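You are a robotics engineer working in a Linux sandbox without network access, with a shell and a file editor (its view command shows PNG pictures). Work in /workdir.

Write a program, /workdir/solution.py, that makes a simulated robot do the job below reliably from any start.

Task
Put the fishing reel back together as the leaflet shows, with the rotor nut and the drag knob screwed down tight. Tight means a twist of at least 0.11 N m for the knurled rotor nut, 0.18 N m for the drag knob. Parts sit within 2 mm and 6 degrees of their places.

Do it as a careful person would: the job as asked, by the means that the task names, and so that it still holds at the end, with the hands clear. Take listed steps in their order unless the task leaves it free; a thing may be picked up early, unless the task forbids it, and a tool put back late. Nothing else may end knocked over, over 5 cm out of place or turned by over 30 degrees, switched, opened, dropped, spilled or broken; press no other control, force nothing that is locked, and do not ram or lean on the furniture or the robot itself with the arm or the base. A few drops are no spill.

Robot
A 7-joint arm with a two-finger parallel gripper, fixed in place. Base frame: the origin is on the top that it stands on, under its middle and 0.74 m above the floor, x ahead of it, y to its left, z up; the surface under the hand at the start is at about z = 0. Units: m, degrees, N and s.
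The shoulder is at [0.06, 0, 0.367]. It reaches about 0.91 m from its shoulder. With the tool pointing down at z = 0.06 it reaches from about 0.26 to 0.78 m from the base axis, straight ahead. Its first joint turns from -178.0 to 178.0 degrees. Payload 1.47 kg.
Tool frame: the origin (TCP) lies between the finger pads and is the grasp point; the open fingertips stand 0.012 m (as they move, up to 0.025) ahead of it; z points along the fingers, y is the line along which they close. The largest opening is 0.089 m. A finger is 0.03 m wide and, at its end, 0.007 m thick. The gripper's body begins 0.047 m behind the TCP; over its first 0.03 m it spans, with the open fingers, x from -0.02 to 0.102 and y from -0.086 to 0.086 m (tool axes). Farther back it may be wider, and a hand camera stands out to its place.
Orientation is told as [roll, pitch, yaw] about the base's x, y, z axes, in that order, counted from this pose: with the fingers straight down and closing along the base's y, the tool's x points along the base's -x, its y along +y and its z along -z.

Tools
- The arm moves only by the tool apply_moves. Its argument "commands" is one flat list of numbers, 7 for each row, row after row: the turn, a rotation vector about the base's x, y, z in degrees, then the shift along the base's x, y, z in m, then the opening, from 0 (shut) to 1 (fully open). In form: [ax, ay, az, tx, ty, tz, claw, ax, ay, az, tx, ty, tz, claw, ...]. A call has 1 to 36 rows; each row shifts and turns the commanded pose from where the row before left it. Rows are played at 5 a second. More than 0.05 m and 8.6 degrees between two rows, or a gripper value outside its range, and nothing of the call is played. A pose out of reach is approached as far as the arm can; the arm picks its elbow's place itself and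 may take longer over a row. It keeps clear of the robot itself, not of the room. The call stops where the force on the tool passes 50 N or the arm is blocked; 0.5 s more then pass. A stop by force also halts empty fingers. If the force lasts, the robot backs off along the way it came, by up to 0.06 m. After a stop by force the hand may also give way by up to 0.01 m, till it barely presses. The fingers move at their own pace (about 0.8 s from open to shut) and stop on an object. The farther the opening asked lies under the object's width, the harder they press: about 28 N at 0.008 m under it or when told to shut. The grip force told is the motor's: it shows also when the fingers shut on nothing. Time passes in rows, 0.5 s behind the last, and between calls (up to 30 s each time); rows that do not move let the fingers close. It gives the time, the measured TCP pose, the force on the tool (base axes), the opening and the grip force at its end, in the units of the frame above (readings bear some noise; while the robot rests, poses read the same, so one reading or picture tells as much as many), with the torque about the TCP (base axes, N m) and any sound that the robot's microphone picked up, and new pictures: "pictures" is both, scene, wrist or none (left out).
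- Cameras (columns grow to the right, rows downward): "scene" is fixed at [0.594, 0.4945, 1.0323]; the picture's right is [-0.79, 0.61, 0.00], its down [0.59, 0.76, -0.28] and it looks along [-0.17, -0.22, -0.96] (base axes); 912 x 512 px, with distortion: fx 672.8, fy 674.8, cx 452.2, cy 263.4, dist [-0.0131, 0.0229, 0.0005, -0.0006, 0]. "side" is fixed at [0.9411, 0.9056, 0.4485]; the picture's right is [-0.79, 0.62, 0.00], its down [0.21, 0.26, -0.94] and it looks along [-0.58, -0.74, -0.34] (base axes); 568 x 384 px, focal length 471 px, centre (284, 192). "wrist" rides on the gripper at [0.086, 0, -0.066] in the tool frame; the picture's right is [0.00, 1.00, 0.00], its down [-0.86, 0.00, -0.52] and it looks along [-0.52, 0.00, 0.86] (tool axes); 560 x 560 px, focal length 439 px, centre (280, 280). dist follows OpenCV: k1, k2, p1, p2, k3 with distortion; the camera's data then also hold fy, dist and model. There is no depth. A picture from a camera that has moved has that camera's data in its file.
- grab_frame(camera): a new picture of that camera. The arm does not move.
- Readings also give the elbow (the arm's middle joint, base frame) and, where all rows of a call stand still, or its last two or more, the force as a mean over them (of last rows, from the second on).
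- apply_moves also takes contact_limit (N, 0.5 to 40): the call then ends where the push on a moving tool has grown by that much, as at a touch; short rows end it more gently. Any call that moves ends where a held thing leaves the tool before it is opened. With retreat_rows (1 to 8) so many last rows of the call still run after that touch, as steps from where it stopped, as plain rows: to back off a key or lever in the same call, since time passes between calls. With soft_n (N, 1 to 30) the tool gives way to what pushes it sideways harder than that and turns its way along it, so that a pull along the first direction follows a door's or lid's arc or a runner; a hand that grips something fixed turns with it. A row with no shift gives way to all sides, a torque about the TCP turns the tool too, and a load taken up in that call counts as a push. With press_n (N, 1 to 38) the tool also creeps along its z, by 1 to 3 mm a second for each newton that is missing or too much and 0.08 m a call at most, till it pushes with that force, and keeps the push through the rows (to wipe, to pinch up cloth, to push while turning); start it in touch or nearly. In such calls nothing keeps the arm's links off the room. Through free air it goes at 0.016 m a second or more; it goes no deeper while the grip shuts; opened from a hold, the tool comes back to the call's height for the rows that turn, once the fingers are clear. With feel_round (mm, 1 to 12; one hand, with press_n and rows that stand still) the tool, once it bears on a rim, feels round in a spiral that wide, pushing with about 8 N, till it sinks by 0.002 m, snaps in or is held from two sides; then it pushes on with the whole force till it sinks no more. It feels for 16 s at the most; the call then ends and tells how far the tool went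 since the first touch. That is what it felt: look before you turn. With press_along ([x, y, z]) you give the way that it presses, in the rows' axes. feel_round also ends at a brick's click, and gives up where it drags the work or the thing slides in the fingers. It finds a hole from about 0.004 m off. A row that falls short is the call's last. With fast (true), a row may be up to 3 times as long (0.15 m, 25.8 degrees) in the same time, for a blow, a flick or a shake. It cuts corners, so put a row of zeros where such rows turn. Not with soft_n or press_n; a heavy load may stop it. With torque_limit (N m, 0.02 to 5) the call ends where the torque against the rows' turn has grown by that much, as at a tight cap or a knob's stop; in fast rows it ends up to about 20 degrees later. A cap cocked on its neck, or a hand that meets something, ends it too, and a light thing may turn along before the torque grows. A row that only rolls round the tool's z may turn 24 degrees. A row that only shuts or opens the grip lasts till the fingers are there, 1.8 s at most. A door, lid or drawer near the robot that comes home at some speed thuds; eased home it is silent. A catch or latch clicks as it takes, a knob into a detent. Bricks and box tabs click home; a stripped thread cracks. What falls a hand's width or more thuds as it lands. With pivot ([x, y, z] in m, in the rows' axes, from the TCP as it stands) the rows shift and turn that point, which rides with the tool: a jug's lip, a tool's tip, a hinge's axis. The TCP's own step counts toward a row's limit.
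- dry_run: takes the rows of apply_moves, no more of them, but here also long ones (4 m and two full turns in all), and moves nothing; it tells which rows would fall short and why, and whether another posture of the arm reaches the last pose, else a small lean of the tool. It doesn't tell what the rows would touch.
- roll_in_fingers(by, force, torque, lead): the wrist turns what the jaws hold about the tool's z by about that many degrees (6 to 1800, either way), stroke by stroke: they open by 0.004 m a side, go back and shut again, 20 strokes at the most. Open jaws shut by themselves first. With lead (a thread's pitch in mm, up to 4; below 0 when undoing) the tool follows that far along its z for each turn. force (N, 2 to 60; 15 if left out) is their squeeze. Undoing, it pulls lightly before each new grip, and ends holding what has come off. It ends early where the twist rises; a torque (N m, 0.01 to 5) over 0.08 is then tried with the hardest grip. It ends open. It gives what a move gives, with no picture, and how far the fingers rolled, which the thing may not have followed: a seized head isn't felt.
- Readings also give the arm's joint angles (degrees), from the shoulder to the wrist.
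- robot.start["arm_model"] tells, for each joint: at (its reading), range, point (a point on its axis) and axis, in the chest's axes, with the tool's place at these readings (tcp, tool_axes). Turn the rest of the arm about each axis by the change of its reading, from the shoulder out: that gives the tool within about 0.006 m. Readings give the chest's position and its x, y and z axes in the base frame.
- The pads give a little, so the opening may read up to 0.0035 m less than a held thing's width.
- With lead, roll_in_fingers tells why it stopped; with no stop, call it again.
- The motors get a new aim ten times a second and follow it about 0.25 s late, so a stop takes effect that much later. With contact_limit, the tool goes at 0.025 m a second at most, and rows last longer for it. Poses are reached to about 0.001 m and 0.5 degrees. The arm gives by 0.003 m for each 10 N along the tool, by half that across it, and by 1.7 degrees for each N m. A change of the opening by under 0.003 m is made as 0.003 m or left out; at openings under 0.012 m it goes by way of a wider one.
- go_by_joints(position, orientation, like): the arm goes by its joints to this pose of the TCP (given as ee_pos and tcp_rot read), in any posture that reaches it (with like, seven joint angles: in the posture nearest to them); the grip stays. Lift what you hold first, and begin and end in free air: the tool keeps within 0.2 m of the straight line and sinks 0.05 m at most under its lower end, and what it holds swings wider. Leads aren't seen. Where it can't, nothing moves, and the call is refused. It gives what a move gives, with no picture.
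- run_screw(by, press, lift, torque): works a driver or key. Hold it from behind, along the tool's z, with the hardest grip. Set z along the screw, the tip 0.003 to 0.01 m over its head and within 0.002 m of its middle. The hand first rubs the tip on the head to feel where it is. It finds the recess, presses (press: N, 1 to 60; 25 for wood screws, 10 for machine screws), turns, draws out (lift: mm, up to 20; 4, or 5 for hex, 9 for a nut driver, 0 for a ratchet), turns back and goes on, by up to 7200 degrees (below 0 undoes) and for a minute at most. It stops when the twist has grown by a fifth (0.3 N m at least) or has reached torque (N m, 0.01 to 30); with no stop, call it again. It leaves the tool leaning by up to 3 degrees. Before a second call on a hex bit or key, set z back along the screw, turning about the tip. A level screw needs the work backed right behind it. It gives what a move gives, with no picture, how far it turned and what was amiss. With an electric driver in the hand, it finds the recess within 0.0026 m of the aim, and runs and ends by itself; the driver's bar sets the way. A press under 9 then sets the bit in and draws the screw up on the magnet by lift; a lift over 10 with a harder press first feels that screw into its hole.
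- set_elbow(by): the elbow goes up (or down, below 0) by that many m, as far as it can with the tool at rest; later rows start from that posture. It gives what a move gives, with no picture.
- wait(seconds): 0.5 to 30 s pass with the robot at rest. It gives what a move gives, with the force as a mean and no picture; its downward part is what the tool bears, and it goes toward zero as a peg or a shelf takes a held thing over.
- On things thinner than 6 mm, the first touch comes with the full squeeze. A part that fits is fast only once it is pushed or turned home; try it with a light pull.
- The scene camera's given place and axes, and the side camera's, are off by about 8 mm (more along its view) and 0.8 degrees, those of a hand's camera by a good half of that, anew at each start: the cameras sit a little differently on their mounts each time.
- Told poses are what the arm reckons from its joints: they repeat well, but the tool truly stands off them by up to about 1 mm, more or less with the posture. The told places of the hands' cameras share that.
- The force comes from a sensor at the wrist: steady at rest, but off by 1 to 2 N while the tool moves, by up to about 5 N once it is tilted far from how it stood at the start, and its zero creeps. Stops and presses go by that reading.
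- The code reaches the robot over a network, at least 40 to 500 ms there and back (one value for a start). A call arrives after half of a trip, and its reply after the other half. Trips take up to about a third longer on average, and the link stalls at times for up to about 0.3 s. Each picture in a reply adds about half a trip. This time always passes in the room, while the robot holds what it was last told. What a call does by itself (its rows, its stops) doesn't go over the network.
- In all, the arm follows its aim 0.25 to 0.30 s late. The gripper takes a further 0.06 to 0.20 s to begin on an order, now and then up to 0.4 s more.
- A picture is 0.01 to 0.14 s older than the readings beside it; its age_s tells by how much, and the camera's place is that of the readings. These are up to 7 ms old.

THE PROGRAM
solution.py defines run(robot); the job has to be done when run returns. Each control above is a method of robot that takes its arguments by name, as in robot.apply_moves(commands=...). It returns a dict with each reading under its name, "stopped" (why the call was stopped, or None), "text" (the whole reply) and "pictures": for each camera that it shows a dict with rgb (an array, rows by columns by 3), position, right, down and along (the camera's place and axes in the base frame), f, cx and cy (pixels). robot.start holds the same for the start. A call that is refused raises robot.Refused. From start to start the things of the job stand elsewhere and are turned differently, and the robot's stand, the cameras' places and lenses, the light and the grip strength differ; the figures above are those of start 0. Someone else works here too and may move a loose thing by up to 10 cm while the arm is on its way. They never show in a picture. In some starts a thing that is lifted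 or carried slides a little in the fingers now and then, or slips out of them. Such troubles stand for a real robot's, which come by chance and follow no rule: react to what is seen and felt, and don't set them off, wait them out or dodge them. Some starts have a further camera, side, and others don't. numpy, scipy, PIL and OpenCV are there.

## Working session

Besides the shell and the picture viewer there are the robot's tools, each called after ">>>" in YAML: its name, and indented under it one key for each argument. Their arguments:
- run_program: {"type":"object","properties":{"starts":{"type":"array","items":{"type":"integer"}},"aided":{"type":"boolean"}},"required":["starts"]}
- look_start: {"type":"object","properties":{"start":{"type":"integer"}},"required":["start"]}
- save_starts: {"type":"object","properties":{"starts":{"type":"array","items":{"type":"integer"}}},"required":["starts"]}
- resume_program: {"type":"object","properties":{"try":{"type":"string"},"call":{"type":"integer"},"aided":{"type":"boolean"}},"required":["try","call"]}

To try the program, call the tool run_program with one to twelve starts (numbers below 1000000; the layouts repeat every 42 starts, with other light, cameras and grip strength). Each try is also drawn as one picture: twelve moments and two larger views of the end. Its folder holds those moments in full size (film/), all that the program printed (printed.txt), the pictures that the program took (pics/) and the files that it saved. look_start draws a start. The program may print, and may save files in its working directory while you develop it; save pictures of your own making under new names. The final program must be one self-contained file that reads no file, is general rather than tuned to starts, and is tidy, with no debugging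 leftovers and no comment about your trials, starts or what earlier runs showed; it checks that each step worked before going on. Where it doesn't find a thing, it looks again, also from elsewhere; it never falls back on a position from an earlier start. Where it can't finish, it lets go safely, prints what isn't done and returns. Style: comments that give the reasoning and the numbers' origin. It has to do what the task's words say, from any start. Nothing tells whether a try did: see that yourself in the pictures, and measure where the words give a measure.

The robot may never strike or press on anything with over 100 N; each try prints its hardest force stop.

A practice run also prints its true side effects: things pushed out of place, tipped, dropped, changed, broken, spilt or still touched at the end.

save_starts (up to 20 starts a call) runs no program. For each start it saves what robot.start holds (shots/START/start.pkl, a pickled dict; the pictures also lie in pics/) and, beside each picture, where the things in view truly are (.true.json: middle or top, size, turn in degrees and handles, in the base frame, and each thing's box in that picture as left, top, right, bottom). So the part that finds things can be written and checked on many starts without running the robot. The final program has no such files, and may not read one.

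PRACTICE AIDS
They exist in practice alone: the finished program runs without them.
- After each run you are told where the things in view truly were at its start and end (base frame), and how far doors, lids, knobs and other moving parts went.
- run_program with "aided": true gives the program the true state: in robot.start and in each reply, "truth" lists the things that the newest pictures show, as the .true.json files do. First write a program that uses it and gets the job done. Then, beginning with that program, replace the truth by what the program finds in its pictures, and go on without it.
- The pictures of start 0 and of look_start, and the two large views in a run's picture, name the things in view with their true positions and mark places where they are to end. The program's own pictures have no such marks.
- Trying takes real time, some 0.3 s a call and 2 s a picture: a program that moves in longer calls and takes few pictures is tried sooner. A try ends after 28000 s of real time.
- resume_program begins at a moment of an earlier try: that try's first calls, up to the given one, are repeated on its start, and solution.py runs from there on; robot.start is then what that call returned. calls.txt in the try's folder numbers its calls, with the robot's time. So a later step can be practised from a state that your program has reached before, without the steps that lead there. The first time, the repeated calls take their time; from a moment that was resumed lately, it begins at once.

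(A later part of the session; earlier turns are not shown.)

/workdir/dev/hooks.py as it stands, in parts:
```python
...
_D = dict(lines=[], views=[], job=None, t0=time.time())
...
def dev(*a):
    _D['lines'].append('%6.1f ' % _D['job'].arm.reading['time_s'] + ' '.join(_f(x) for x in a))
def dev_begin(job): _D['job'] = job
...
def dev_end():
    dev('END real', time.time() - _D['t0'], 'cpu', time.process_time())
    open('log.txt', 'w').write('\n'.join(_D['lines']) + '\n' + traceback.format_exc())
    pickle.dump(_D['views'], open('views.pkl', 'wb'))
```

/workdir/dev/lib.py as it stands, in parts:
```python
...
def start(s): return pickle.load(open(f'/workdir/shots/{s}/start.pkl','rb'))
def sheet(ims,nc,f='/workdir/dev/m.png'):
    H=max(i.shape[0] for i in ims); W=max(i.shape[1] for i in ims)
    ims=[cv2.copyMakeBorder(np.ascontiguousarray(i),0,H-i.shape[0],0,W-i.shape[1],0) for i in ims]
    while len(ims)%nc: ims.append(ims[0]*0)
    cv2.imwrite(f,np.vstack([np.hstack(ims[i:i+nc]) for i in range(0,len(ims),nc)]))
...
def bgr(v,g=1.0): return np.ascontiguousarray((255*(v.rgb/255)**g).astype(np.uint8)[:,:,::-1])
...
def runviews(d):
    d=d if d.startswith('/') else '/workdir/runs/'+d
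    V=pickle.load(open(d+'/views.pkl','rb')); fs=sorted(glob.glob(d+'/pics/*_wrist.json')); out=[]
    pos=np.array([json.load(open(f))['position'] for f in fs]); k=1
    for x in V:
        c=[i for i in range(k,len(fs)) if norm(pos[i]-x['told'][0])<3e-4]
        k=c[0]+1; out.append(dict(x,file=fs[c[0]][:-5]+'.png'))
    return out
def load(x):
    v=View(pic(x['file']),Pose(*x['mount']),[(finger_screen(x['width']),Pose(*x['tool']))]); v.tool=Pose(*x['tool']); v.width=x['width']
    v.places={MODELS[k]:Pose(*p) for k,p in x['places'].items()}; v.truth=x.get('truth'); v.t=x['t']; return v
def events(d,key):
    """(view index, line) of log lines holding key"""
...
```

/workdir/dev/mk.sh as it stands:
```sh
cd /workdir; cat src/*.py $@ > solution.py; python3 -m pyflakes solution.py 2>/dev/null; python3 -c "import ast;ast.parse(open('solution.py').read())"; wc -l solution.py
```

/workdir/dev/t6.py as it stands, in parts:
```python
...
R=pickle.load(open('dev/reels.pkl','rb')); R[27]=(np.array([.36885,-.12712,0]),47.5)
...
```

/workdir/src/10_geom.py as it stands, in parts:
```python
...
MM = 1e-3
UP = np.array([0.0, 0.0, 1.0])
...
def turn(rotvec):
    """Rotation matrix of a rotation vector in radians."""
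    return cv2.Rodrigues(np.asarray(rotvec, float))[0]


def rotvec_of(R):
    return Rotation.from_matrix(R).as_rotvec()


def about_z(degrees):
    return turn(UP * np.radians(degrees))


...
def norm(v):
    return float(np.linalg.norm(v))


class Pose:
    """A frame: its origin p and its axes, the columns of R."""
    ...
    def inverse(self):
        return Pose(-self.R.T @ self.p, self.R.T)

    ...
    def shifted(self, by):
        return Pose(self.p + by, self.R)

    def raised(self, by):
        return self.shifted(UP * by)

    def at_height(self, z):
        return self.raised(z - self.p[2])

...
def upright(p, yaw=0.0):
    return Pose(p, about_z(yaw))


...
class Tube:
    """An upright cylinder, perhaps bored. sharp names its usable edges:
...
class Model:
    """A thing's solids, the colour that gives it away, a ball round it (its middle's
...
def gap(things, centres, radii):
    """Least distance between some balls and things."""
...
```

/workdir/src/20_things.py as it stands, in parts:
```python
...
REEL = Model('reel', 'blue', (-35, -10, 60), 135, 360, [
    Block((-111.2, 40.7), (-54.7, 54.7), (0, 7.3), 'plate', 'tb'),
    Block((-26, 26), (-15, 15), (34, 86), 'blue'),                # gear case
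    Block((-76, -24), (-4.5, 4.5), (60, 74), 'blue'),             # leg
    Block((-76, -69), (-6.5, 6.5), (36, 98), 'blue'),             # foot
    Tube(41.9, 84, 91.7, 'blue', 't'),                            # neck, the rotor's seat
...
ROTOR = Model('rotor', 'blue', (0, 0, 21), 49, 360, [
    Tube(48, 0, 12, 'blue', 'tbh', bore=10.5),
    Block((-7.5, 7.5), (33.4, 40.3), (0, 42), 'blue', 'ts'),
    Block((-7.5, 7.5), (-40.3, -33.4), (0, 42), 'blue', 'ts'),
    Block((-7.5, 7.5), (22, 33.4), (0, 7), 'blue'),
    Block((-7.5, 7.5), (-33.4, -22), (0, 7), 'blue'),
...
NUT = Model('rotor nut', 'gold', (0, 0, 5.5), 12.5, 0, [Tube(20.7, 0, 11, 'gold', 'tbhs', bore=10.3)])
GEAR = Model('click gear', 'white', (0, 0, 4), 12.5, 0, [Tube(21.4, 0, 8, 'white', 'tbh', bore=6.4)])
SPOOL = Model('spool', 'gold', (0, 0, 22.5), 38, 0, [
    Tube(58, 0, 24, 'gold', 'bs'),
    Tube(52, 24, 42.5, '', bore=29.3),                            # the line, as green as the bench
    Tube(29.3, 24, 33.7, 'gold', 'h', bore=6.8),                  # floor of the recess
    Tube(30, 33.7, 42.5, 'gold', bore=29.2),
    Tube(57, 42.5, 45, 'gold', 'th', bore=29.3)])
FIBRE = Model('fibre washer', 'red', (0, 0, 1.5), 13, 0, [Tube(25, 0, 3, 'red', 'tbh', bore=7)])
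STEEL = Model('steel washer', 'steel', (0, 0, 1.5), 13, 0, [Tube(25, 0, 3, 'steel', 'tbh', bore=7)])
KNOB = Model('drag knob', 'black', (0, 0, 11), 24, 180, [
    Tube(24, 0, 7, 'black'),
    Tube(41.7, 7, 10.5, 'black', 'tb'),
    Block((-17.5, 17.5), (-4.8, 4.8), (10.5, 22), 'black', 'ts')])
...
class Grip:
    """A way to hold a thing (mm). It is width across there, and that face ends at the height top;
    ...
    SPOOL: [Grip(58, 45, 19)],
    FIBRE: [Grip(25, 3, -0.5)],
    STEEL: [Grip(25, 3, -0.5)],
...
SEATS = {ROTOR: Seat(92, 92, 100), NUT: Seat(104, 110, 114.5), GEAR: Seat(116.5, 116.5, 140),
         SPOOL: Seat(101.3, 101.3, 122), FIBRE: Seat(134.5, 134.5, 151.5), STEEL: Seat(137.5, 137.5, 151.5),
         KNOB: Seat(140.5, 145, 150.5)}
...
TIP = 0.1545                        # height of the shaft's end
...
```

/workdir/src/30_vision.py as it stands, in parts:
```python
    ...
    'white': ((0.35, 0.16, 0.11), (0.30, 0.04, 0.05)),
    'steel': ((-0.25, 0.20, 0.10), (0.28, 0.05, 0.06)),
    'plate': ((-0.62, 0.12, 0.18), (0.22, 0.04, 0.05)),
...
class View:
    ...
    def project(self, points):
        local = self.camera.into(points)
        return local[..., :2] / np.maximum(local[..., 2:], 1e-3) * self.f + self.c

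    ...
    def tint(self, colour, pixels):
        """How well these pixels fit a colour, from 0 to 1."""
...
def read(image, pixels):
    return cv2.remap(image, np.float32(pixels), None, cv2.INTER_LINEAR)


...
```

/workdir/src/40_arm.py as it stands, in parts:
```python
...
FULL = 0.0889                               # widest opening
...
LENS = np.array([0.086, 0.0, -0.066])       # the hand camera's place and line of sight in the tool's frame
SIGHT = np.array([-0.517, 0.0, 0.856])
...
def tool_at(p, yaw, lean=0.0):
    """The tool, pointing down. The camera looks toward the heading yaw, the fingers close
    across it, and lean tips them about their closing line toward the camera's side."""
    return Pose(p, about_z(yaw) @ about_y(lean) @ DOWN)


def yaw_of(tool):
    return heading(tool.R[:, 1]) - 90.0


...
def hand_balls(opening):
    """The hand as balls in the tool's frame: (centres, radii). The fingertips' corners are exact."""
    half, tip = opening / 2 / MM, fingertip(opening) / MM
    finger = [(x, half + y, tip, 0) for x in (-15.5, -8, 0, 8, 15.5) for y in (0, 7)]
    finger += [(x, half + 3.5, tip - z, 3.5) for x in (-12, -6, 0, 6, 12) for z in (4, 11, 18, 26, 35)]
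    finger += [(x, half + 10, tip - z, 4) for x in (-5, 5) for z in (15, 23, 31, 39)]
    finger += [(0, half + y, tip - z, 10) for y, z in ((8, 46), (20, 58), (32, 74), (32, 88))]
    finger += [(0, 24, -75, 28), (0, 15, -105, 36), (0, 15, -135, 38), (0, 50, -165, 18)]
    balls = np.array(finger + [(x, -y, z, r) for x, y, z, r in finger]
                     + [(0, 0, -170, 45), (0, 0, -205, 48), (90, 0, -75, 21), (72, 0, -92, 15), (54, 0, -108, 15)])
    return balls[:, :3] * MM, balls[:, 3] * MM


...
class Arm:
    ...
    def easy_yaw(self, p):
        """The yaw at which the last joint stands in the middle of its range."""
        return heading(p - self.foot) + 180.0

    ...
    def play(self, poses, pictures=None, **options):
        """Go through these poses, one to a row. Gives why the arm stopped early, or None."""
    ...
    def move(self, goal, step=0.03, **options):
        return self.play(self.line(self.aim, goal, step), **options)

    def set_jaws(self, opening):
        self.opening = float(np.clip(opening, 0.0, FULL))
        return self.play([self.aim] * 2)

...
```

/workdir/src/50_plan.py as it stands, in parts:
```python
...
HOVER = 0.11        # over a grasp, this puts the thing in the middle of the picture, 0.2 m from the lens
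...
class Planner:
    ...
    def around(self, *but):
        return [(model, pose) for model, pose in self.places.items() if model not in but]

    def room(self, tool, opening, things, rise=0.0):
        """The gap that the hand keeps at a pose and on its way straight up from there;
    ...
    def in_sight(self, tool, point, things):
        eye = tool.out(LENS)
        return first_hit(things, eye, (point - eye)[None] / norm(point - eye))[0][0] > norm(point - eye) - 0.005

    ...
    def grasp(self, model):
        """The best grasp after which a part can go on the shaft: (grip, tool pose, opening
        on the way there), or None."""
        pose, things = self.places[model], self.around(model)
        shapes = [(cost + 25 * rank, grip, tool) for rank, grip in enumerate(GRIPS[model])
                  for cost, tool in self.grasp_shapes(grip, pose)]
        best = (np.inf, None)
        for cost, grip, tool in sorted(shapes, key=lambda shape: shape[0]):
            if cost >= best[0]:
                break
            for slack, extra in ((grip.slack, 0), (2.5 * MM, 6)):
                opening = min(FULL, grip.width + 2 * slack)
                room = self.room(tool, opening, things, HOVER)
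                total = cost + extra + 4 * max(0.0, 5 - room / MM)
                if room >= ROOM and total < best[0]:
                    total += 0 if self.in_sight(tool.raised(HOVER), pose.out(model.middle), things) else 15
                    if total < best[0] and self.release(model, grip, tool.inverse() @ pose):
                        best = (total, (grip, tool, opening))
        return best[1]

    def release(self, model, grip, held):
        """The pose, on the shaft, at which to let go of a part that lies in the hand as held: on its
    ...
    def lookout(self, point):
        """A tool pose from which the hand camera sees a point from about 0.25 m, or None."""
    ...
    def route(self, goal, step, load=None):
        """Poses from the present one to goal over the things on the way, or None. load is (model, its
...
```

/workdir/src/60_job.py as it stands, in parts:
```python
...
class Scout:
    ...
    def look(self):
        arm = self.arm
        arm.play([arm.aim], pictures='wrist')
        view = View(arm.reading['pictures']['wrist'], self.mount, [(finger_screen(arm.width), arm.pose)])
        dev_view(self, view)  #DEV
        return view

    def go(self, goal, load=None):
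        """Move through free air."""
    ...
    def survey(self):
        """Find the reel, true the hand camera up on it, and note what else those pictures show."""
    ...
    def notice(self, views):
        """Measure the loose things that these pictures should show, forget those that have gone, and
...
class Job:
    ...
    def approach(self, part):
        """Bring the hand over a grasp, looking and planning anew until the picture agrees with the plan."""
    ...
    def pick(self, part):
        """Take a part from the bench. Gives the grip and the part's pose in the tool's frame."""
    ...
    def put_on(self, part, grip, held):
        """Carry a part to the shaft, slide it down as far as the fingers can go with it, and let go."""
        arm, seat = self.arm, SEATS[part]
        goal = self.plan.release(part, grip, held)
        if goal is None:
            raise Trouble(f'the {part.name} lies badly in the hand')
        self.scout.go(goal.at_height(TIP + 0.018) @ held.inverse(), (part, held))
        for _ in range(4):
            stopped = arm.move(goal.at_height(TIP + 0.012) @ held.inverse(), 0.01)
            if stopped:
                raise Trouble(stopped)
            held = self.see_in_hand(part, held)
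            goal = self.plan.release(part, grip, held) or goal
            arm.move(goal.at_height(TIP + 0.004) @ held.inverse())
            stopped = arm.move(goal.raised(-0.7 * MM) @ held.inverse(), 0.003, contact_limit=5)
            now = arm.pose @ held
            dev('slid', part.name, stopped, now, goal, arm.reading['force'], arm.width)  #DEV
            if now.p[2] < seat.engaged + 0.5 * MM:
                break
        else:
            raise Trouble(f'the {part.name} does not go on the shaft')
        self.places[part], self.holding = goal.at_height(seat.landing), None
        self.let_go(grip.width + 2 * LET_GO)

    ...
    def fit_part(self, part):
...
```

View /workdir/dev/m.png

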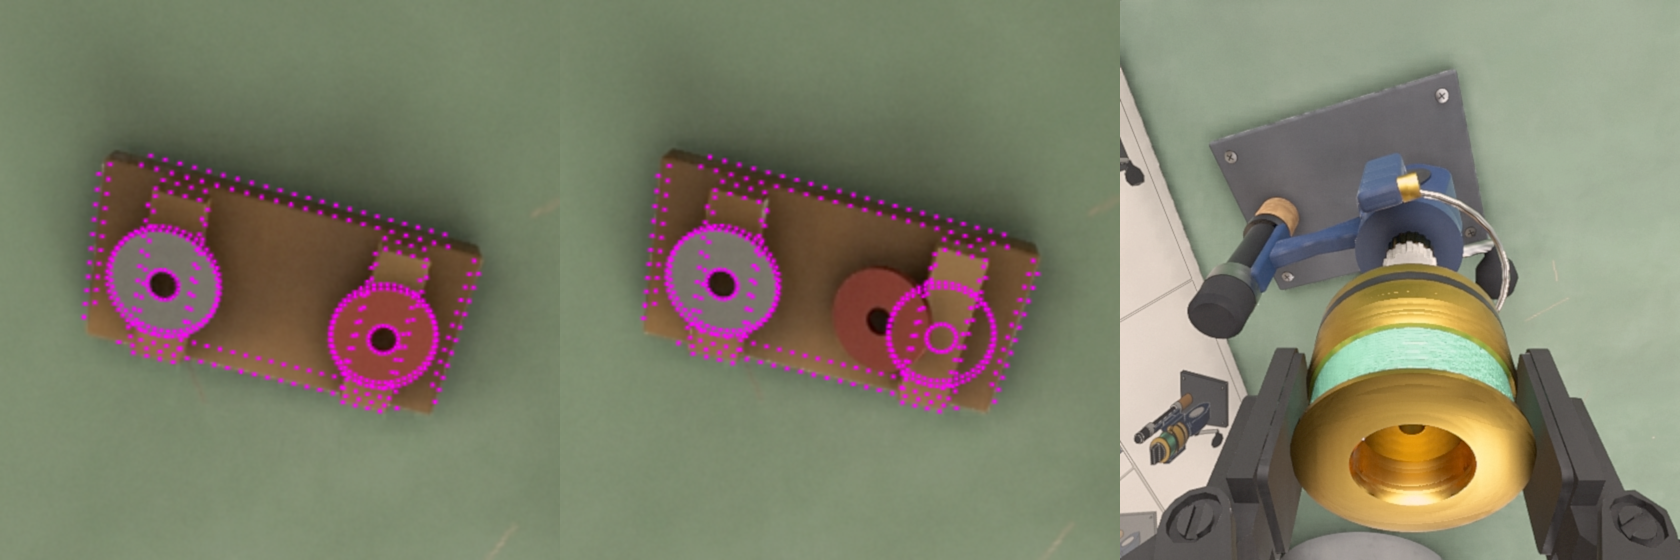

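```bash
cd /workdir && for d in runs/016_start0 runs/018_start{3,5} runs/019_*; do echo -n "${d#runs/}: "; grep -A1 -h 'down .* washer' $d/log.txt | grep -v '^--' | sed 's/stopped in row.*commanded pos/TOUCH/' | awk '/down/{printf "%s z=%s ", $3, $8} /gripped/{printf "w=%s F=%s | ", $3,$4} END{print ""}'; done; grep -h 'in hand' runs/019_*/log.txt | grep True | cut -c1-170 | head -40
```

```text
016_start0: fibre z=41.6 w=0.0242 F=26.9 | steel z=42.1 w=0.0242 F=28 | 
018_start3: fibre z=42.3 w=0.0239 F=20 | steel z=42.3 w=0.0231 F=18.7 | 
018_start5: fibre z=42.3 w=0.024 F=27.7 | steel z=42.2 w=0.0232 F=26.5 | 
019_start1: fibre z=41.0 w=0.0241 F=20.1 | steel z=41.8 w=0.0233 F=19.9 | 
019_start10: 
019_start11: fibre z=41.3 w=0.0239 F=26.4 | steel z=43.3 w=0.0239 F=28.6 | 
019_start12: fibre z=42.8 w=0.0132 F=0 | fibre z=41.7 w=0.0132 F=0.6 | fibre z=41.8 w=0.0132 F=0 | fibre z=41.6 w=0.0132 F=0 | fibre z=41.9 w=0.0132 F=0.1 | 
019_start13: fibre z=41.7 w=0.0241 F=28.3 | steel z=41.4 w=0.0241 F=27.8 | 
019_start14: fibre z=41.8 w=0.024 F=27.7 | 
019_start2: fibre z=43.8 w=0.0231 F=27.2 | steel z=45.2 w=0.0249 F=27.9 | 
019_start4: 
019_start6: 
019_start7: fibre z=42.8 w=0.0241 F=26.8 | steel z=42.6 w=0.0241 F=26.9 | 
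019_start8: fibre z=41.3 w=0.0239 F=27.5 | steel z=43.4 w=0.0232 F=26.1 | 
019_start9: fibre z=41.4 w=0.024 F=26.3 | steel z=41.7 w=0.024 F=27.7 | 
 281.3 in hand spool 0.7653 True 0.7374 <0.1 0.0 40.8 y-194.9 lean 0.1> -> [-0.3174 -0.03868 1.095] [-1.781e-15 0.5301 -1.13e-15]
  71.5 in hand rotor 0.6864 True 0.7327 <-0.3 0.0 37.6 y0.0 lean 0.3> -> [-0.2249 -0.2111 1.502] [-0.002037 0.02712 -0.3167]
 256.4 in hand click gear 0.6555 True 0.5733 <0.0 0.0 26.5 y-195.0 lean 0.0> -> [0.0312 -0.02606 1.131] [-2.588e-16 -0.2315 -0.000404]
 287.0 in hand spool 0.6911 True 0.6457 <0.3 0.0 40.7 y-165.1 lean 0.1> -> [-0.5139 0.0966 1.654] [4.018e-06 0.6595 -0.002302]
 259.2 in hand spool 0.758 True 0.7667 <0.1 0.0 40.2 y-164.9 lean 0.2> -> [-0.2823 -0.1403 1.657] [3.532e-15 -0.08281 -0.0001445]
  68.6 in hand rotor 0.6992 True 0.7865 <-0.2 0.0 37.0 y-180.0 lean 0.1> -> [-0.4235 -0.2649 1.379] [0.002676 -0.6236 0.4032]
 279.1 in hand spool 0.8236 True 0.8418 <-4.0 0.0 40.2 y-121.3 lean 16.0> -> [-0.659 0.1842 1.856] [-4.514e-05 -0.09708 0.0001564]
  75.9 in hand rotor 0.6999 True 0.8307 <-8.1 -0.1 37.2 y-180.1 lean 0.1> -> [2.047 0.09383 4.408] [-0.0005799 2.723 0.02146]
 263.8 in hand spool 0.8193 True 0.7912 <0.0 0.0 40.3 y-165.0 lean 0.1> -> [-0.5245 -0.03544 1.037] [1.154e-15 0.3919 0.001368]
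  65.3 in hand rotor 0.7155 True 0.8564 <-0.0 0.0 37.1 y-180.0 lean 0.1> -> [0.9533 -0.2456 2.363] [-0.003328 1.874 0.2389]
 259.8 in hand spool 0.7623 True 0.7345 <0.0 0.0 40.0 y-240.0 lean 0.2> -> [-0.3387 0.06217 1.469] [-6.155e-16 0.339 -8.427e-16]
  75.9 in hand rotor 0.6954 True 0.7725 <-0.0 0.0 37.3 y-180.0 lean 0.2> -> [1.153 -0.02765 2.39] [-0.001072 2.541 -0.02919]
 315.4 in hand spool 0.7336 True 0.7262 <4.5 0.0 40.0 y-150.4 lean 8.2> -> [-0.5634 0.07419 1.076] [-1.379e-14 -0.1055 -4.642e-15]
 429.4 in hand drag knob 0.6143 True 0.67 <-0.1 0.0 24.7 y-46.7 lean 0.1> -> [0.43 0.09923 -1.391] [-0.007348 2.672 0.1274]
 285.7 in hand spool 0.6674 True 0.7029 <0.0 0.0 40.1 y-150.1 lean 0.0> -> [-0.04931 0.01045 1.26] [6.73e-18 0.628 -1.902e-15]
```

```bash
cd /workdir && grep -e 'measure steel' -e 'notice steel' runs/019_start14/log.txt | head -20;  grep -e 'measure steel' -e 'notice steel' runs/019_start7/log.txt | head; python3 - <<'EOF'
exec(open('/workdir/dev/lib.py').read())
out=[]
V=runviews('019_start14'); i=events('019_start14','hunt steel')[0][0]
for k in (i+1,i+2):
    v=load(V[k]); im=bgr(v,1); out.append(im)
    print(v.tint('steel',v.project(np.array([[[.256,.118,.021]]])+(0.008,0,0))), read(v.tones,v.project(np.array([[[.256,.118,.021]]])+(0.008,0,0))))
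V=runviews('019_start11')
k=events('019_start11','in hand spool')[1][0]
v=load(V[k]); out.append(bgr(v,.8))
sheet(out,3)
EOF
```

```text
  38.2    measure steel washer 0.7481 0.9158 <258.3 119.7 18.0 y24.3> 0.5068
  38.2    measure steel washer 0.8138 0.9158 <258.0 120.0 18.0 y24.3> 0.5671
  38.2 notice steel washer 0.8648 <258.0 120.0 18.0 y24.3>
 306.2    measure steel washer 0.3173 0.8511 <256.8 118.8 18.0 y24.3> 0.2237
 306.2    measure steel washer 0.3169 0.8511 <256.8 118.8 18.0 y24.4> 0.2237
 306.2 notice steel washer 0.584 <256.8 118.8 18.0 y24.4>
 338.0    measure steel washer 0.7995 1 <256.5 118.4 18.0 y24.6> 0.223
 338.0    measure steel washer 0.4041 0.125 <324.7 156.8 -0.0 y0.0> 0.2498
 338.0    measure steel washer 0.3655 0 <258.7 248.9 0.0 y0.0> 0.2566
 338.0 notice steel washer 0.8998 <256.5 118.4 18.0 y24.6>
 342.9    measure steel washer 0.3704 0.2151 <266.2 118.8 18.0 y24.6> 0.2112
 342.9    measure steel washer 0.5711 0.09474 <124.7 -109.3 0.0 y0.0> 0.3937
 342.9    measure steel washer 0.5224 0.06557 <97.1 -109.5 -0.0 y0.0> 0.4031
 342.9    measure steel washer 0.5313 0.02469 <103.1 -110.2 0.0 y0.0> 0.4015
 342.9 notice steel washer 0.3329 <124.7 -109.3 0.0 y0.0>
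 347.8    measure steel washer 0.8391 1 <256.5 118.2 18.0 y24.2> 0.2219
 347.8    measure steel washer 0.3988 0.1071 <324.2 156.9 -0.0 y0.0> 0.2487
 347.8    measure steel washer 0.368 0 <264.4 245.1 0.0 y0.0> 0.2572
 347.8 notice steel washer 0.9196 <256.5 118.2 18.0 y24.2>
 352.5    measure steel washer 0.3705 0.1935 <266.6 119.0 18.0 y24.2> 0.2107
  33.8    measure steel washer 0.8362 0.9158 <350.6 -637.1 18.0 y-40.4> 0.5436
  33.8 notice steel washer 0.876 <350.6 -637.1 18.0 y-40.4>
  56.0    measure steel washer 0.5064 0.8842 <351.3 -637.4 18.0 y-40.4> 0.4121
  56.0 notice steel washer 0.6953 <351.3 -637.4 18.0 y-40.4>
 276.4    measure steel washer 0.3102 0.8817 <351.2 -636.7 18.0 y-40.4> 0.2237
 276.4    measure steel washer 0.3098 0.883 <351.2 -636.7 18.0 y-39.6> 0.2237
 276.4 notice steel washer 0.5964 <351.2 -636.7 18.0 y-39.6>
 305.1    measure steel washer 0.7823 1 <351.2 -636.5 18.0 y-39.6> 0.237
 305.1    measure steel washer 0.3584 0 <444.3 -602.1 0.0 y0.0> 0.2882
 305.1    measure steel washer 0.3536 0 <441.3 -610.7 0.0 y0.0> 0.2847
[[0.8391]] [[[0.0056 0.1515 0.1552]]]
[[0.1939]] [[[0.6351 0.1465 0.1629]]]
```

View /workdir/dev/m.png

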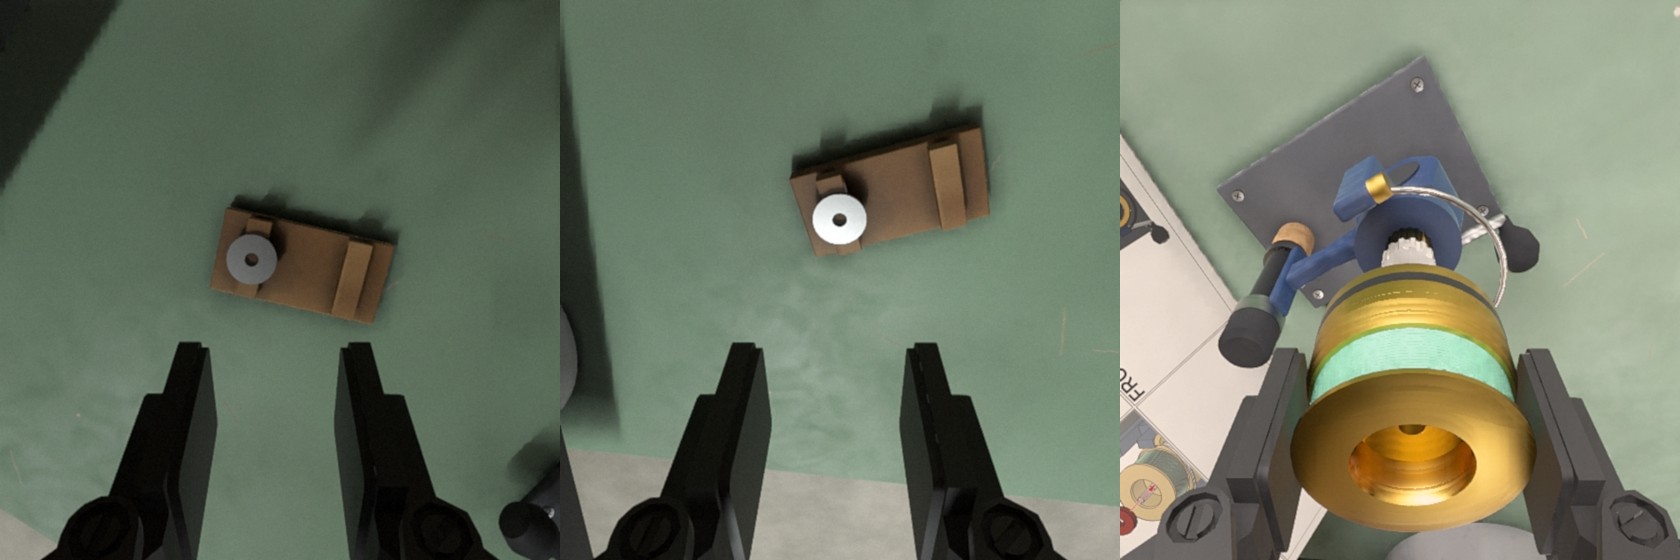

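```bash
cd /workdir && cat > dev/moved.py <<'EOF'
exec(open('/workdir/dev/lib.py').read())
for d in sys.argv[1:]:
    V=pickle.load(open(d+'/views.pkl','rb')); last={}; out=[]
    for x in V:
        T=x['truth']; T=T['wrist']['things'] if isinstance(T,dict) and 'wrist' in T else T
        for t in T or []:
            c=np.array(t['centre']); n=t['name']
            if n in last and norm(c-last[n][1])>0.003 and c[2]<0.06: out.append(f"{n} t{last[n][0]:.0f}-{x['t']:.0f} {norm(c-last[n][1])*1000:.0f}mm -> {c}")
            last[n]=(x['t'],c)
    print(d[5:],out)
    print('    ',[l.split('in hand ')[1].split()[0]+l.split('->')[1].rstrip()[:24]+'..'+l.split()[-2] for l in open(d+'/log.txt') if 'in hand' in l and 'True' in l])
EOF
python3 - <<'EOF'
import pickle
V=pickle.load(open('/workdir/runs/019_start8/views.pkl','rb')); print(type(V[8]['truth']), str(V[8]['truth'])[:900])
EOF
python3 dev/moved.py runs/019_*
```

```text
<class 'list'> [{'name': 'reel rotor', 'centre': [0.461, -0.176, 0.186], 'size': [0.082, 0.062, 0.043], 'yaw': 141.0, 'tilt': 3, 'foot_top_z': [0.163, 0.21]}, {'name': 'click gear', 'centre': [0.452, 0.056, 0.004], 'size': [0.022, 0.022, 0.008], 'yaw': -179.0, 'tilt': 0, 'foot_top_z': [0.0, 0.008]}, {'name': 'reel spool', 'centre': [0.239, 0.078, 0.023], 'size': [0.058, 0.058, 0.045], 'yaw': -60.0, 'tilt': 0, 'foot_top_z': [0.0, 0.045]}, {'name': 'fiber drag washer', 'centre': [0.66, -0.425, 0.02], 'size': [0.025, 0.025, 0.003], 'yaw': 107.0, 'tilt': 0, 'foot_top_z': [0.018, 0.021]}, {'name': 'steel drag washer', 'centre': [0.675, -0.475, 0.02], 'size': [0.025, 0.025, 0.003], 'yaw': 107.0, 'tilt': 0, 'foot_top_z': [0.018, 0.021]}, {'name': 'knurled rotor nut', 'centre': [0.342, 0.037, 0.006], 'size': [0.021, 0.021, 0.011], 'yaw': -88.0, 'tilt': 0, 'foot_top_z':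 [0.0, 0.011]}, {'name': 'drag knob', 'cen
019_start1 []
     ['spool [-0.3174 -0.03868 1.095..0.5301']
019_start10 []
     []
019_start11 ['reel spool t312-333 210mm -> [0.574 0.069 0.023]']
     ['rotor [-0.2249 -0.2111 1.502]..0.02712', 'click [0.0312 -0.02606 1.131]..-0.2315', 'spool [-0.5139 0.0966 1.654] ..0.6595']
019_start12 ['fiber drag washer t278-291 15mm -> [ 0.703 -0.205  0.016]', 'fiber drag washer t323-335 4mm -> [ 0.707 -0.202  0.012]']
     ['spool [-0.2823 -0.1403 1.657]..-0.08281']
019_start13 []
     ['rotor [-0.4235 -0.2649 1.379]..-0.6236', 'spool [-0.659 0.1842 1.856] [..-0.09708']
019_start14 []
     []
019_start2 []
     ['rotor [2.047 0.09383 4.408] [..2.723', 'spool [-0.5245 -0.03544 1.037..0.3919']
019_start4 []
     []
019_start6 []
     ['rotor [0.9533 -0.2456 2.363] ..1.874']
019_start7 []
     ['spool [-0.3387 0.06217 1.469]..0.339']
019_start8 ['knurled rotor nut t94-112 62mm -> [ 0.37  -0.018  0.006]']
     ['rotor [1.153 -0.02765 2.39] [..2.541', 'spool [-0.5634 0.07419 1.076]..-0.1055', 'drag [0.43 0.09923 -1.391] [..2.672']
019_start9 []
     ['spool [-0.04931 0.01045 1.26]..0.628']
```

```bash
cd /workdir
python3 - <<'EOF'
p='/workdir/src/40_arm.py'; s=open(p).read()
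s=s.replace('''    finger += [(0, 24, -75, 28), (0, 15, -105, 36), (0, 15, -135, 38), (0, 50, -165, 18)]
''','''    finger += [(0, 24, -75, 28), (0, 15, -105, 36), (0, 15, -135, 38), (0, 50, -165, 18)]       # the body
    finger += [(x, y, -87, 5) for x in (-53, -43) for y in (4.5, 13.5)] + [(-46, 7, -104, 16)]   # the box on its back
''')
open(p,'w').write(s)
p='/workdir/src/30_vision.py'; s=open(p).read()
s=s.replace("'steel': ((-0.25, 0.20, 0.10), (0.28, 0.05, 0.06)),","'steel': ((0.05, 0.18, 0.12), (0.50, 0.05, 0.06)),")
open(p,'w').write(s)
p='/workdir/src/20_things.py'; s=open(p).read()
s=s.replace("[Grip(25, 3, -0.5)]","[Grip(25, 3, -2)]")
open(p,'w').write(s)
p='/workdir/src/50_plan.py'; s=open(p).read()
s=s.replace('''                room = self.room(tool, opening, things, HOVER)
''','''                room = min(self.room(tool, opening, things, HOVER), self.room(tool, grip.width, things))
''')
open(p,'w').write(s)
p='/workdir/src/60_job.py'; s=open(p).read()
s=s.replace('''            arm.move(goal.at_height(TIP + 0.004) @ held.inverse())
''','''            goal = goal.shifted(dev_offset())  #DEV
            arm.move(goal.at_height(TIP + 0.004) @ held.inverse())
''')
s=s.replace('''            if now.p[2] < seat.engaged + 0.5 * MM:
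                break
''','''            if now.p[2] > seat.engaged + 0.5 * MM:
                stopped = arm.play([arm.aim] * 2, press_n=8, feel_round=3, press_along=[0, 0, -1])
                now = arm.pose @ held
                dev('felt', stopped, now, arm.reading['force'], arm.width)  #DEV
                dev_text(arm)  #DEV
            if now.p[2] < seat.engaged + 0.5 * MM:
                break
''')
open(p,'w').write(s)
p='/workdir/dev/hooks.py'; s=open(p).read()
s+='''def dev_offset(): return np.zeros(3)
def dev_text(arm): _D['lines'].append('   TEXT ' + arm.reading['text'][:600].replace('\\n', ' | '))
'''
open(p,'w').write(s)
EOF
cat > dev/drop.py <<'EOF'

def truth_of(reading, part):
    key={ROTOR:'reel rotor',GEAR:'click gear',SPOOL:'reel spool',FIBRE:'fiber drag washer',STEEL:'steel drag washer',NUT:'knurled rotor nut',KNOB:'drag knob'}[part]
    return ([t for t in reading.get('truth') or [] if t['name']==key] or [None])[0]
def dev_offset():
    a=RNG.uniform(0,360); d=RNG.choice([1.2,1.8,2.5]); dev('OFFSET',d,a)
    return about_z(a)[:,0]*d*MM
def run(robot):
    global RNG
    job=Job(robot); dev_begin(job); arm,scout=job.arm,job.scout
    seed=int(abs(robot.start['ee_pos'][0])*1e4); RNG=np.random.default_rng(seed); k=[0,0,1,1,3,4,4,4][seed%8]
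    try:
        scout.survey()
        for i,part in enumerate(SEATS):
            dev('=====',part.name)
            if i<k:
                job.fit_part(part); continue
            scout.wanted=part
            try:
                grip,held=job.pick(part); goal=job.plan.release(part,grip,held)
                path=job.plan.route(goal.at_height(TIP+0.018)@held.inverse(),0.02,(part,held))
                n=int(RNG.integers(max(1,len(path)-14),len(path)-1)); lean=RNG.uniform(-14,14)
                path=[Pose(t.p+UP*0.004,turn(t.R[:,1]*np.radians(lean*min(1,(j+1)/3)))@t.R) for j,t in enumerate(path)]
                rows=[]; a=arm.aim
                for j,t in enumerate(path[:n+4]):
                    sp=np.degrees(rotvec_of(t.R@a.R.T)); rows+=[*sp,*(t.p-a.p),(arm.opening if j<n-1 else min(FULL,grip.width+0.012))/FULL]; a=t
                for j in range(0,len(rows),36*7): arm.reading=robot.apply_moves(commands=[float(x) for x in rows[j:j+36*7]],fast=True)
                arm.aim=arm.pose; dev('DROPPED',part.name,path[min(n+1,len(path)-1)]@held,arm.reading['stopped'])
            except Trouble as t: dev('!!! TROUBLE',str(t))
            job.holding=None; arm.opening=FULL; scout.places.pop(part,None); scout.loose.remove(part)
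            arm.move(arm.aim.at_height(0.25)); robot.wait(seconds=2)
            t=None
            for j in range(4):
                r=robot.apply_moves(commands=[0,0,0,0,0,0,1],pictures='both'); t=truth_of(r,part)
                if t: break
                tool=job.plan.lookout(scout.places[REEL].out(about_z(120*j)@(0.12,0,0)))
                if tool: scout.go(tool)
            dev('LANDED',part.name,str(t and (t['centre'],t['yaw'],t['tilt'],t['foot_top_z'])))
            if t is None or t['centre'][2]<-0.02: continue
            c=np.array(t['centre']); things=job.plan.around(); seen=[]
            for lean,twist in itertools.product((10,-10,30),(0,100,-100,50,-50,150,-150)):
                tool=tool_at((0,0,0),arm.easy_yaw(c)+twist,lean); tool=tool.shifted(c-tool.out(LENS+0.22*SIGHT))
                if len(seen)<2 and all(abs(twist-x)>60 for x in seen) and job.plan.room(tool,FULL,things)>0.015 and job.plan.in_sight(tool,c+UP*0.005,things):
                    try: scout.go(tool)
                    except Trouble: continue
                    scout.look(); seen.append(twist); dev('VIEW',part.name,str(truth_of(arm.reading,part) and (truth_of(arm.reading,part)['centre'],truth_of(arm.reading,part)['tilt'])))
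            r=part.radius/MM
            BALL=Model('ball '+part.name,part.colour,(0,0,0),r,0,[Tube(1.7*r,-20,(t['foot_top_z'][1]-c[2])/MM,part.colour)]); scout.places[BALL]=Pose(c)
    except Trouble as t: dev('!!! TROUBLE',str(t))
    except Exception: dev('CRASH'); _D['lines'].append(traceback.format_exc())
    dev_end()
EOF
sh dev/mk.sh dev/hooks.py dev/drop.py; python3 dev/t6.py 2>&1 | tail -15
```

```text
1413 solution.py
Still running in the background as job /tmp/bash_jobs.1000/957d211ef3ae (pid 5112).
```

```bash
cd /workdir && cat dev/t6.py; ps aux | grep t6 | head -3
```

```text
exec(open('/workdir/dev/lib.py').read())
R=pickle.load(open('dev/reels.pkl','rb')); R[27]=(np.array([.36885,-.12712,0]),47.5)
class Rb: pass
def lean_of(t): return round(np.degrees(np.arcsin(-(about_z(-yaw_of(t))@t.R[:,2])[0])))
for s in (map(int,sys.argv[1:]) if len(sys.argv)>1 else range(42)):
    rb=Rb(); rb.start=start(s); a=Arm(rb); T=truth(s); reel=upright(*R[s])
    if s!=27:
        v=View(rb.start['pictures']['scene']); d=[]
        for m in (ROTOR,SPOOL,GEAR,NUT,KNOB):
            f=[p for sc,p in search(v,m,T[m].p,0.05,[],most=1) if sc>0.65]
            if f: d.append((T[m].p-f[0].p,1/(norm(T[m].p-reel.p)+0.02)**2))
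        reel=reel.shifted(np.average([x for x,w in d],0,[w for x,w in d]))
    P={STAND:Pose(),REEL:reel,**T}; pl=Planner(a,P); o=f'{s}:'; t0=time.time()
    for m in SEATS:
        g=pl.grasp(m); r=norm((P[m].p-a.foot)[:2])
        if g is None:
            o+=f' {m.name[:5]}!!(r={r:.2f})'
        else:
            gr,t,op=g; h=t.inverse()@P[m]; rel=pl.release(m,gr,h); room=pl.room(t,op,pl.around(m),HOVER); off=t.into(P[m].p+UP*(gr.top+gr.depth)/2)[0]
            if lean_of(t) or abs(off)>.001 or room<0.004 or gr is not GRIPS[m][0]: o+=f' {m.name[:5]}(r={r:.2f} G{GRIPS[m].index(gr)} l{lean_of(t)} o{off*1000:.0f} g{room*1000:.1f} z+{(rel.p[2]-SEATS[m].landing)*1000:.0f})'
        P[m]=reel.raised(SEATS[m].home)
    print(o,f'{time.time()-t0:.1f}s',flush=True)
agent     5252  0.0  0.0   4320  2688 ?        S    14:43   0:00 grep t6
```

```bash
cd /workdir && kill -- -$(cat /tmp/bash_jobs.1000/957d211ef3ae/pid); (timeout 200 python3 dev/t6.py $(seq 0 20) > /tmp/a.txt &  timeout 200 python3 dev/t6.py $(seq 21 41) > /tmp/b.txt; wait); cat /tmp/a.txt /tmp/b.txt | cut -c1-220
```

```text
0: rotor(r=0.52 G0 l0 o-11 g6.8 z+0) click(r=0.72 G0 l0 o8 g238.8 z+0) 7.5s
1: click(r=0.78 G0 l24 o-8 g86.6 z+0) drag (r=0.21 G0 l-8 o-0 g69.2 z+1) 17.8s
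2: rotor(r=0.58 G0 l0 o-11 g7.2 z+0) fibre(r=0.76 G0 l24 o-11 g5.1 z+17) steel(r=0.81 G0 l40 o-11 g4.6 z+14) drag (r=0.19 G0 l-8 o-5 g59.2 z+0) 34.8s
3: rotor(r=0.18 G0 l-16 o0 g59.5 z+0) steel(r=0.72 G0 l8 o-5 g5.1 z+14) 14.0s
4: rotor(r=0.51 G0 l0 o-5 g8.0 z+0) rotor(r=0.36 G0 l0 o5 g7.1 z+0) steel(r=0.75 G0 l24 o-11 g5.1 z+14) 18.6s
5: 5.8s
6: rotor(r=0.47 G0 l0 o-5 g5.1 z+0) fibre(r=0.74 G0 l16 o-8 g4.7 z+17) steel!!(r=0.79) 30.9s
7: 6.3s
8: spool(r=0.20 G0 l-8 o0 g60.4 z+11) fibre(r=0.74 G0 l8 o-5 g5.1 z+17) steel(r=0.78 G0 l24 o-11 g5.1 z+14) 33.2s
9: steel(r=0.72 G0 l0 o11 g6.6 z+12) 9.6s
10: 6.1s
21: spool(r=0.77 G0 l16 o-0 g55.9 z+12) 11.7s
22: rotor(r=0.18 G0 l-16 o0 g23.6 z+-0) steel(r=0.75 G0 l16 o-8 g4.7 z+14) 18.0s
23: drag (r=0.74 G0 l8 o-0 g275.6 z+1) 8.2s
24: rotor(r=0.75 G0 l16 o-0 g262.6 z+0) spool(r=0.21 G0 l-8 o-0 g79.3 z+11) drag (r=0.19 G0 l-8 o0 g62.9 z+1) 7.1s
25: 5.3s
26: rotor(r=0.24 G0 l-8 o-5 g5.0 z+0) fibre(r=0.74 G0 l16 o-8 g4.7 z+17) steel(r=0.79 G0 l32 o-11 g4.8 z+14) 37.4s
27: 5.3s
28: fibre(r=0.74 G0 l16 o-11 g5.5 z+17) steel(r=0.78 G0 l32 o-11 g4.8 z+14) 56.5s
29: spool(r=0.22 G0 l0 o-8 g5.6 z+10) steel(r=0.73 G0 l16 o-8 g4.7 z+14) 25.6s
30: drag (r=0.75 G0 l8 o-0 g147.1 z+1) 8.3s
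31: spool(r=0.72 G0 l8 o-0 g279.1 z+11) 7.3s
```

```bash
cd /workdir && cat > dev/lab1.py <<'EOF'

def run(robot):
    job=Job(robot); dev_begin(job); arm,scout=job.arm,job.scout
    try:
        scout.survey()
        for part in (FIBRE,STEEL):
            scout.wanted=part
            grip,tool=job.approach(part); pose=job.places[part]
            dev('plan',part.name,tool,pose)
            if part is FIBRE:
                arm.move(tool.raised(0.02))
                for up in (0,1,2,2.5,3,3.5,4,4.5):
                    arm.move(tool.raised(up*MM),0.005); a=arm.pose
                    arm.set_jaws(0.013); dev('try',up,a,'->',arm.pose,arm.width,arm.reading['force'])
                    if up==0: dev_text(arm)
                    if arm.width<0.02: dev_text(arm); break
                    arm.set_jaws(0.035)
                arm.set_jaws(0.035); arm.move(tool.raised(0.11)); scout.notice([scout.look()])
            else:
                grip,held=job.pick(part)
                spots=[job.places[REEL].out(about_z(a)@(r,0,0)) for r in (0.14,0.18,0.22) for a in range(-100,101,20)]
                spots=[p for p in spots if 0.35<norm(p)<0.6 and gap(job.plan.around(part),p[None]+UP*0.01,np.zeros(1))>0.028 and job.plan.room(tool_at(p+UP*0.025,arm.easy_yaw(p)),0.05,job.plan.around(part),0.1)>0.01]
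                t=tool_at(spots[0]+UP*0.04,arm.easy_yaw(spots[0])); scout.go(t,(part,held))
                arm.move(t.at_height(0.02),0.005,contact_limit=3); arm.move(arm.aim.raised(0.001)); arm.set_jaws(0.035)
                job.places[part]=upright(spots[0]); arm.move(t.at_height(0.135)); scout.notice([scout.look()]); dev('put',job.places[part])
                for up,op in ((0.9,.035),(0.5,.035),(0.2,.031),(1.3,.035),(1.7,.035),(2.1,.035),(2.5,.035)):
                    t=tool_at(job.places[part].p,yaw_of(t)); arm.opening=op
                    arm.move(t.at_height(0.035)); st=arm.move(t.at_height(0.02),0.003,contact_limit=3); a=arm.pose; f=arm.reading['force']
                    arm.move(arm.aim.raised(up*MM)); b=arm.pose
                    arm.set_jaws(0.013); dev('table',up,a,f,b.p[2],'->',arm.pose,arm.width,arm.reading['force'])
                    if arm.width>0.02:
                        c=arm.aim; st=arm.move(c.raised(0.03),0.01); dev('  lifted',st,arm.width); arm.move(c,0.005)
                    arm.set_jaws(0.035); arm.move(t.at_height(0.135)); scout.notice([scout.look()])
    except Trouble as t: dev('!!! TROUBLE',str(t))
    except Exception: dev('CRASH'); _D['lines'].append(traceback.format_exc())
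    dev_end()
EOF
sh dev/mk.sh dev/hooks.py dev/lab1.py
```

```text
1398 solution.py
```

>>> run_program:
  starts: [12,5,7]

```text
start 12: the program ran to its end; ended at 171 s after 102 calls; force stops 0; side effects: none; picture: runs/020_start12/film.png
truly, at the start (base frame, m): reel rotor middle [0.289, -0.145, 0.021], turned -6.0 degrees; click gear middle [0.622, -0.153, 0.004], turned 55.0 degrees; reel spool middle [0.446, 0.074, 0.023], turned -140.0 degrees; fiber drag washer middle [0.689, -0.208, 0.02], turned -173.0 degrees; steel drag washer middle [0.74, -0.202, 0.02], turned -173.0 degrees; knurled rotor nut middle [0.459, -0.04, 0.006], turned 4.0 degrees; drag knob middle [0.28, 0.002, 0.011], turned 80.0 degrees; leaflet middle [0.262, -0.368, 0.133], turned 148.0 degrees
truly, at the end (base frame, m): reel rotor middle [0.289, -0.145, 0.021], turned -6.0 degrees; click gear middle [0.622, -0.153, 0.004], turned 55.0 degrees; reel spool middle [0.446, 0.074, 0.023], turned -140.0 degrees; fiber drag washer middle [0.687, -0.207, 0.02], turned -173.0 degrees; steel drag washer middle [0.593, -0.043, 0.002], turned -95.0 degrees; knurled rotor nut middle [0.459, -0.04, 0.006], turned 4.0 degrees; drag knob middle [0.28, 0.002, 0.011], turned 80.0 degrees; washer rest middle [0.714, -0.205, 0.009], turned -174.0 degrees

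start 5: the program ran to its end; ended at 185 s after 101 calls; force stops 0; side effects: none; picture: runs/020_start5/film.png
truly, at the start (base frame, m): reel rotor middle [0.046, 0.408, 0.021], turned 168.0 degrees; click gear middle [0.066, 0.329, 0.004], turned -54.0 degrees; reel spool middle [0.079, 0.644, 0.023], turned -65.0 degrees; fiber drag washer middle [0.241, 0.327, 0.02], turned 99.0 degrees; steel drag washer middle [0.249, 0.276, 0.02], turned 99.0 degrees; knurled rotor nut middle [0.132, 0.425, 0.006], turned -173.0 degrees; drag knob middle [0.252, 0.485, 0.011], turned -83.0 degrees; washer rest middle [0.245, 0.301, 0.009], turned 99.0 degrees
truly, at the end (base frame, m): reel rotor middle [0.046, 0.408, 0.021], turned 168.0 degrees; click gear middle [0.066, 0.329, 0.004], turned -54.0 degrees; reel spool middle [0.079, 0.644, 0.023], turned -65.0 degrees; fiber drag washer middle [0.243, 0.313, 0.016], turned 91.0 degrees; steel drag washer middle [0.15, 0.386, 0.002], turned 146.0 degrees; knurled rotor nut middle [0.132, 0.425, 0.006], turned -173.0 degrees; drag knob middle [0.252, 0.485, 0.011], turned -83.0 degrees; washer rest middle [0.245, 0.302, 0.009], turned 99.0 degrees; leaflet middle [-0.161, 0.472, 0.133], turned 99.0 degrees

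start 7: the program ran to its end; ended at 187 s after 107 calls; force stops 0; side effects: none; picture: runs/020_start7/film.png
truly, at the start (base frame, m): reel rotor middle [0.472, -0.375, 0.021], turned 135.0 degrees; click gear middle [0.174, -0.259, 0.004], turned -126.0 degrees; reel spool middle [0.343, -0.49, 0.023], turned -47.0 degrees; fiber drag washer middle [0.311, -0.604, 0.02], turned 140.0 degrees; steel drag washer middle [0.351, -0.637, 0.02], turned 140.0 degrees; knurled rotor nut middle [0.341, -0.27, 0.006], turned -74.0 degrees; drag knob middle [0.389, -0.226, 0.011], turned 65.0 degrees
truly, at the end (base frame, m): reel rotor middle [0.472, -0.375, 0.021], turned 135.0 degrees; click gear middle [0.174, -0.259, 0.004], turned -126.0 degrees; reel spool middle [0.343, -0.49, 0.023], turned -47.0 degrees; fiber drag washer middle [0.31, -0.603, 0.02], turned 141.0 degrees; steel drag washer middle [0.377, -0.421, 0.002], turned -161.0 degrees; knurled rotor nut middle [0.341, -0.27, 0.006], turned -74.0 degrees; drag knob middle [0.389, -0.226, 0.011], turned 65.0 degrees; washer rest middle [0.331, -0.62, 0.009], turned 140.0 degrees; leaflet middle [0.032, -0.511, 0.133], turned 123.0 degrees
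```

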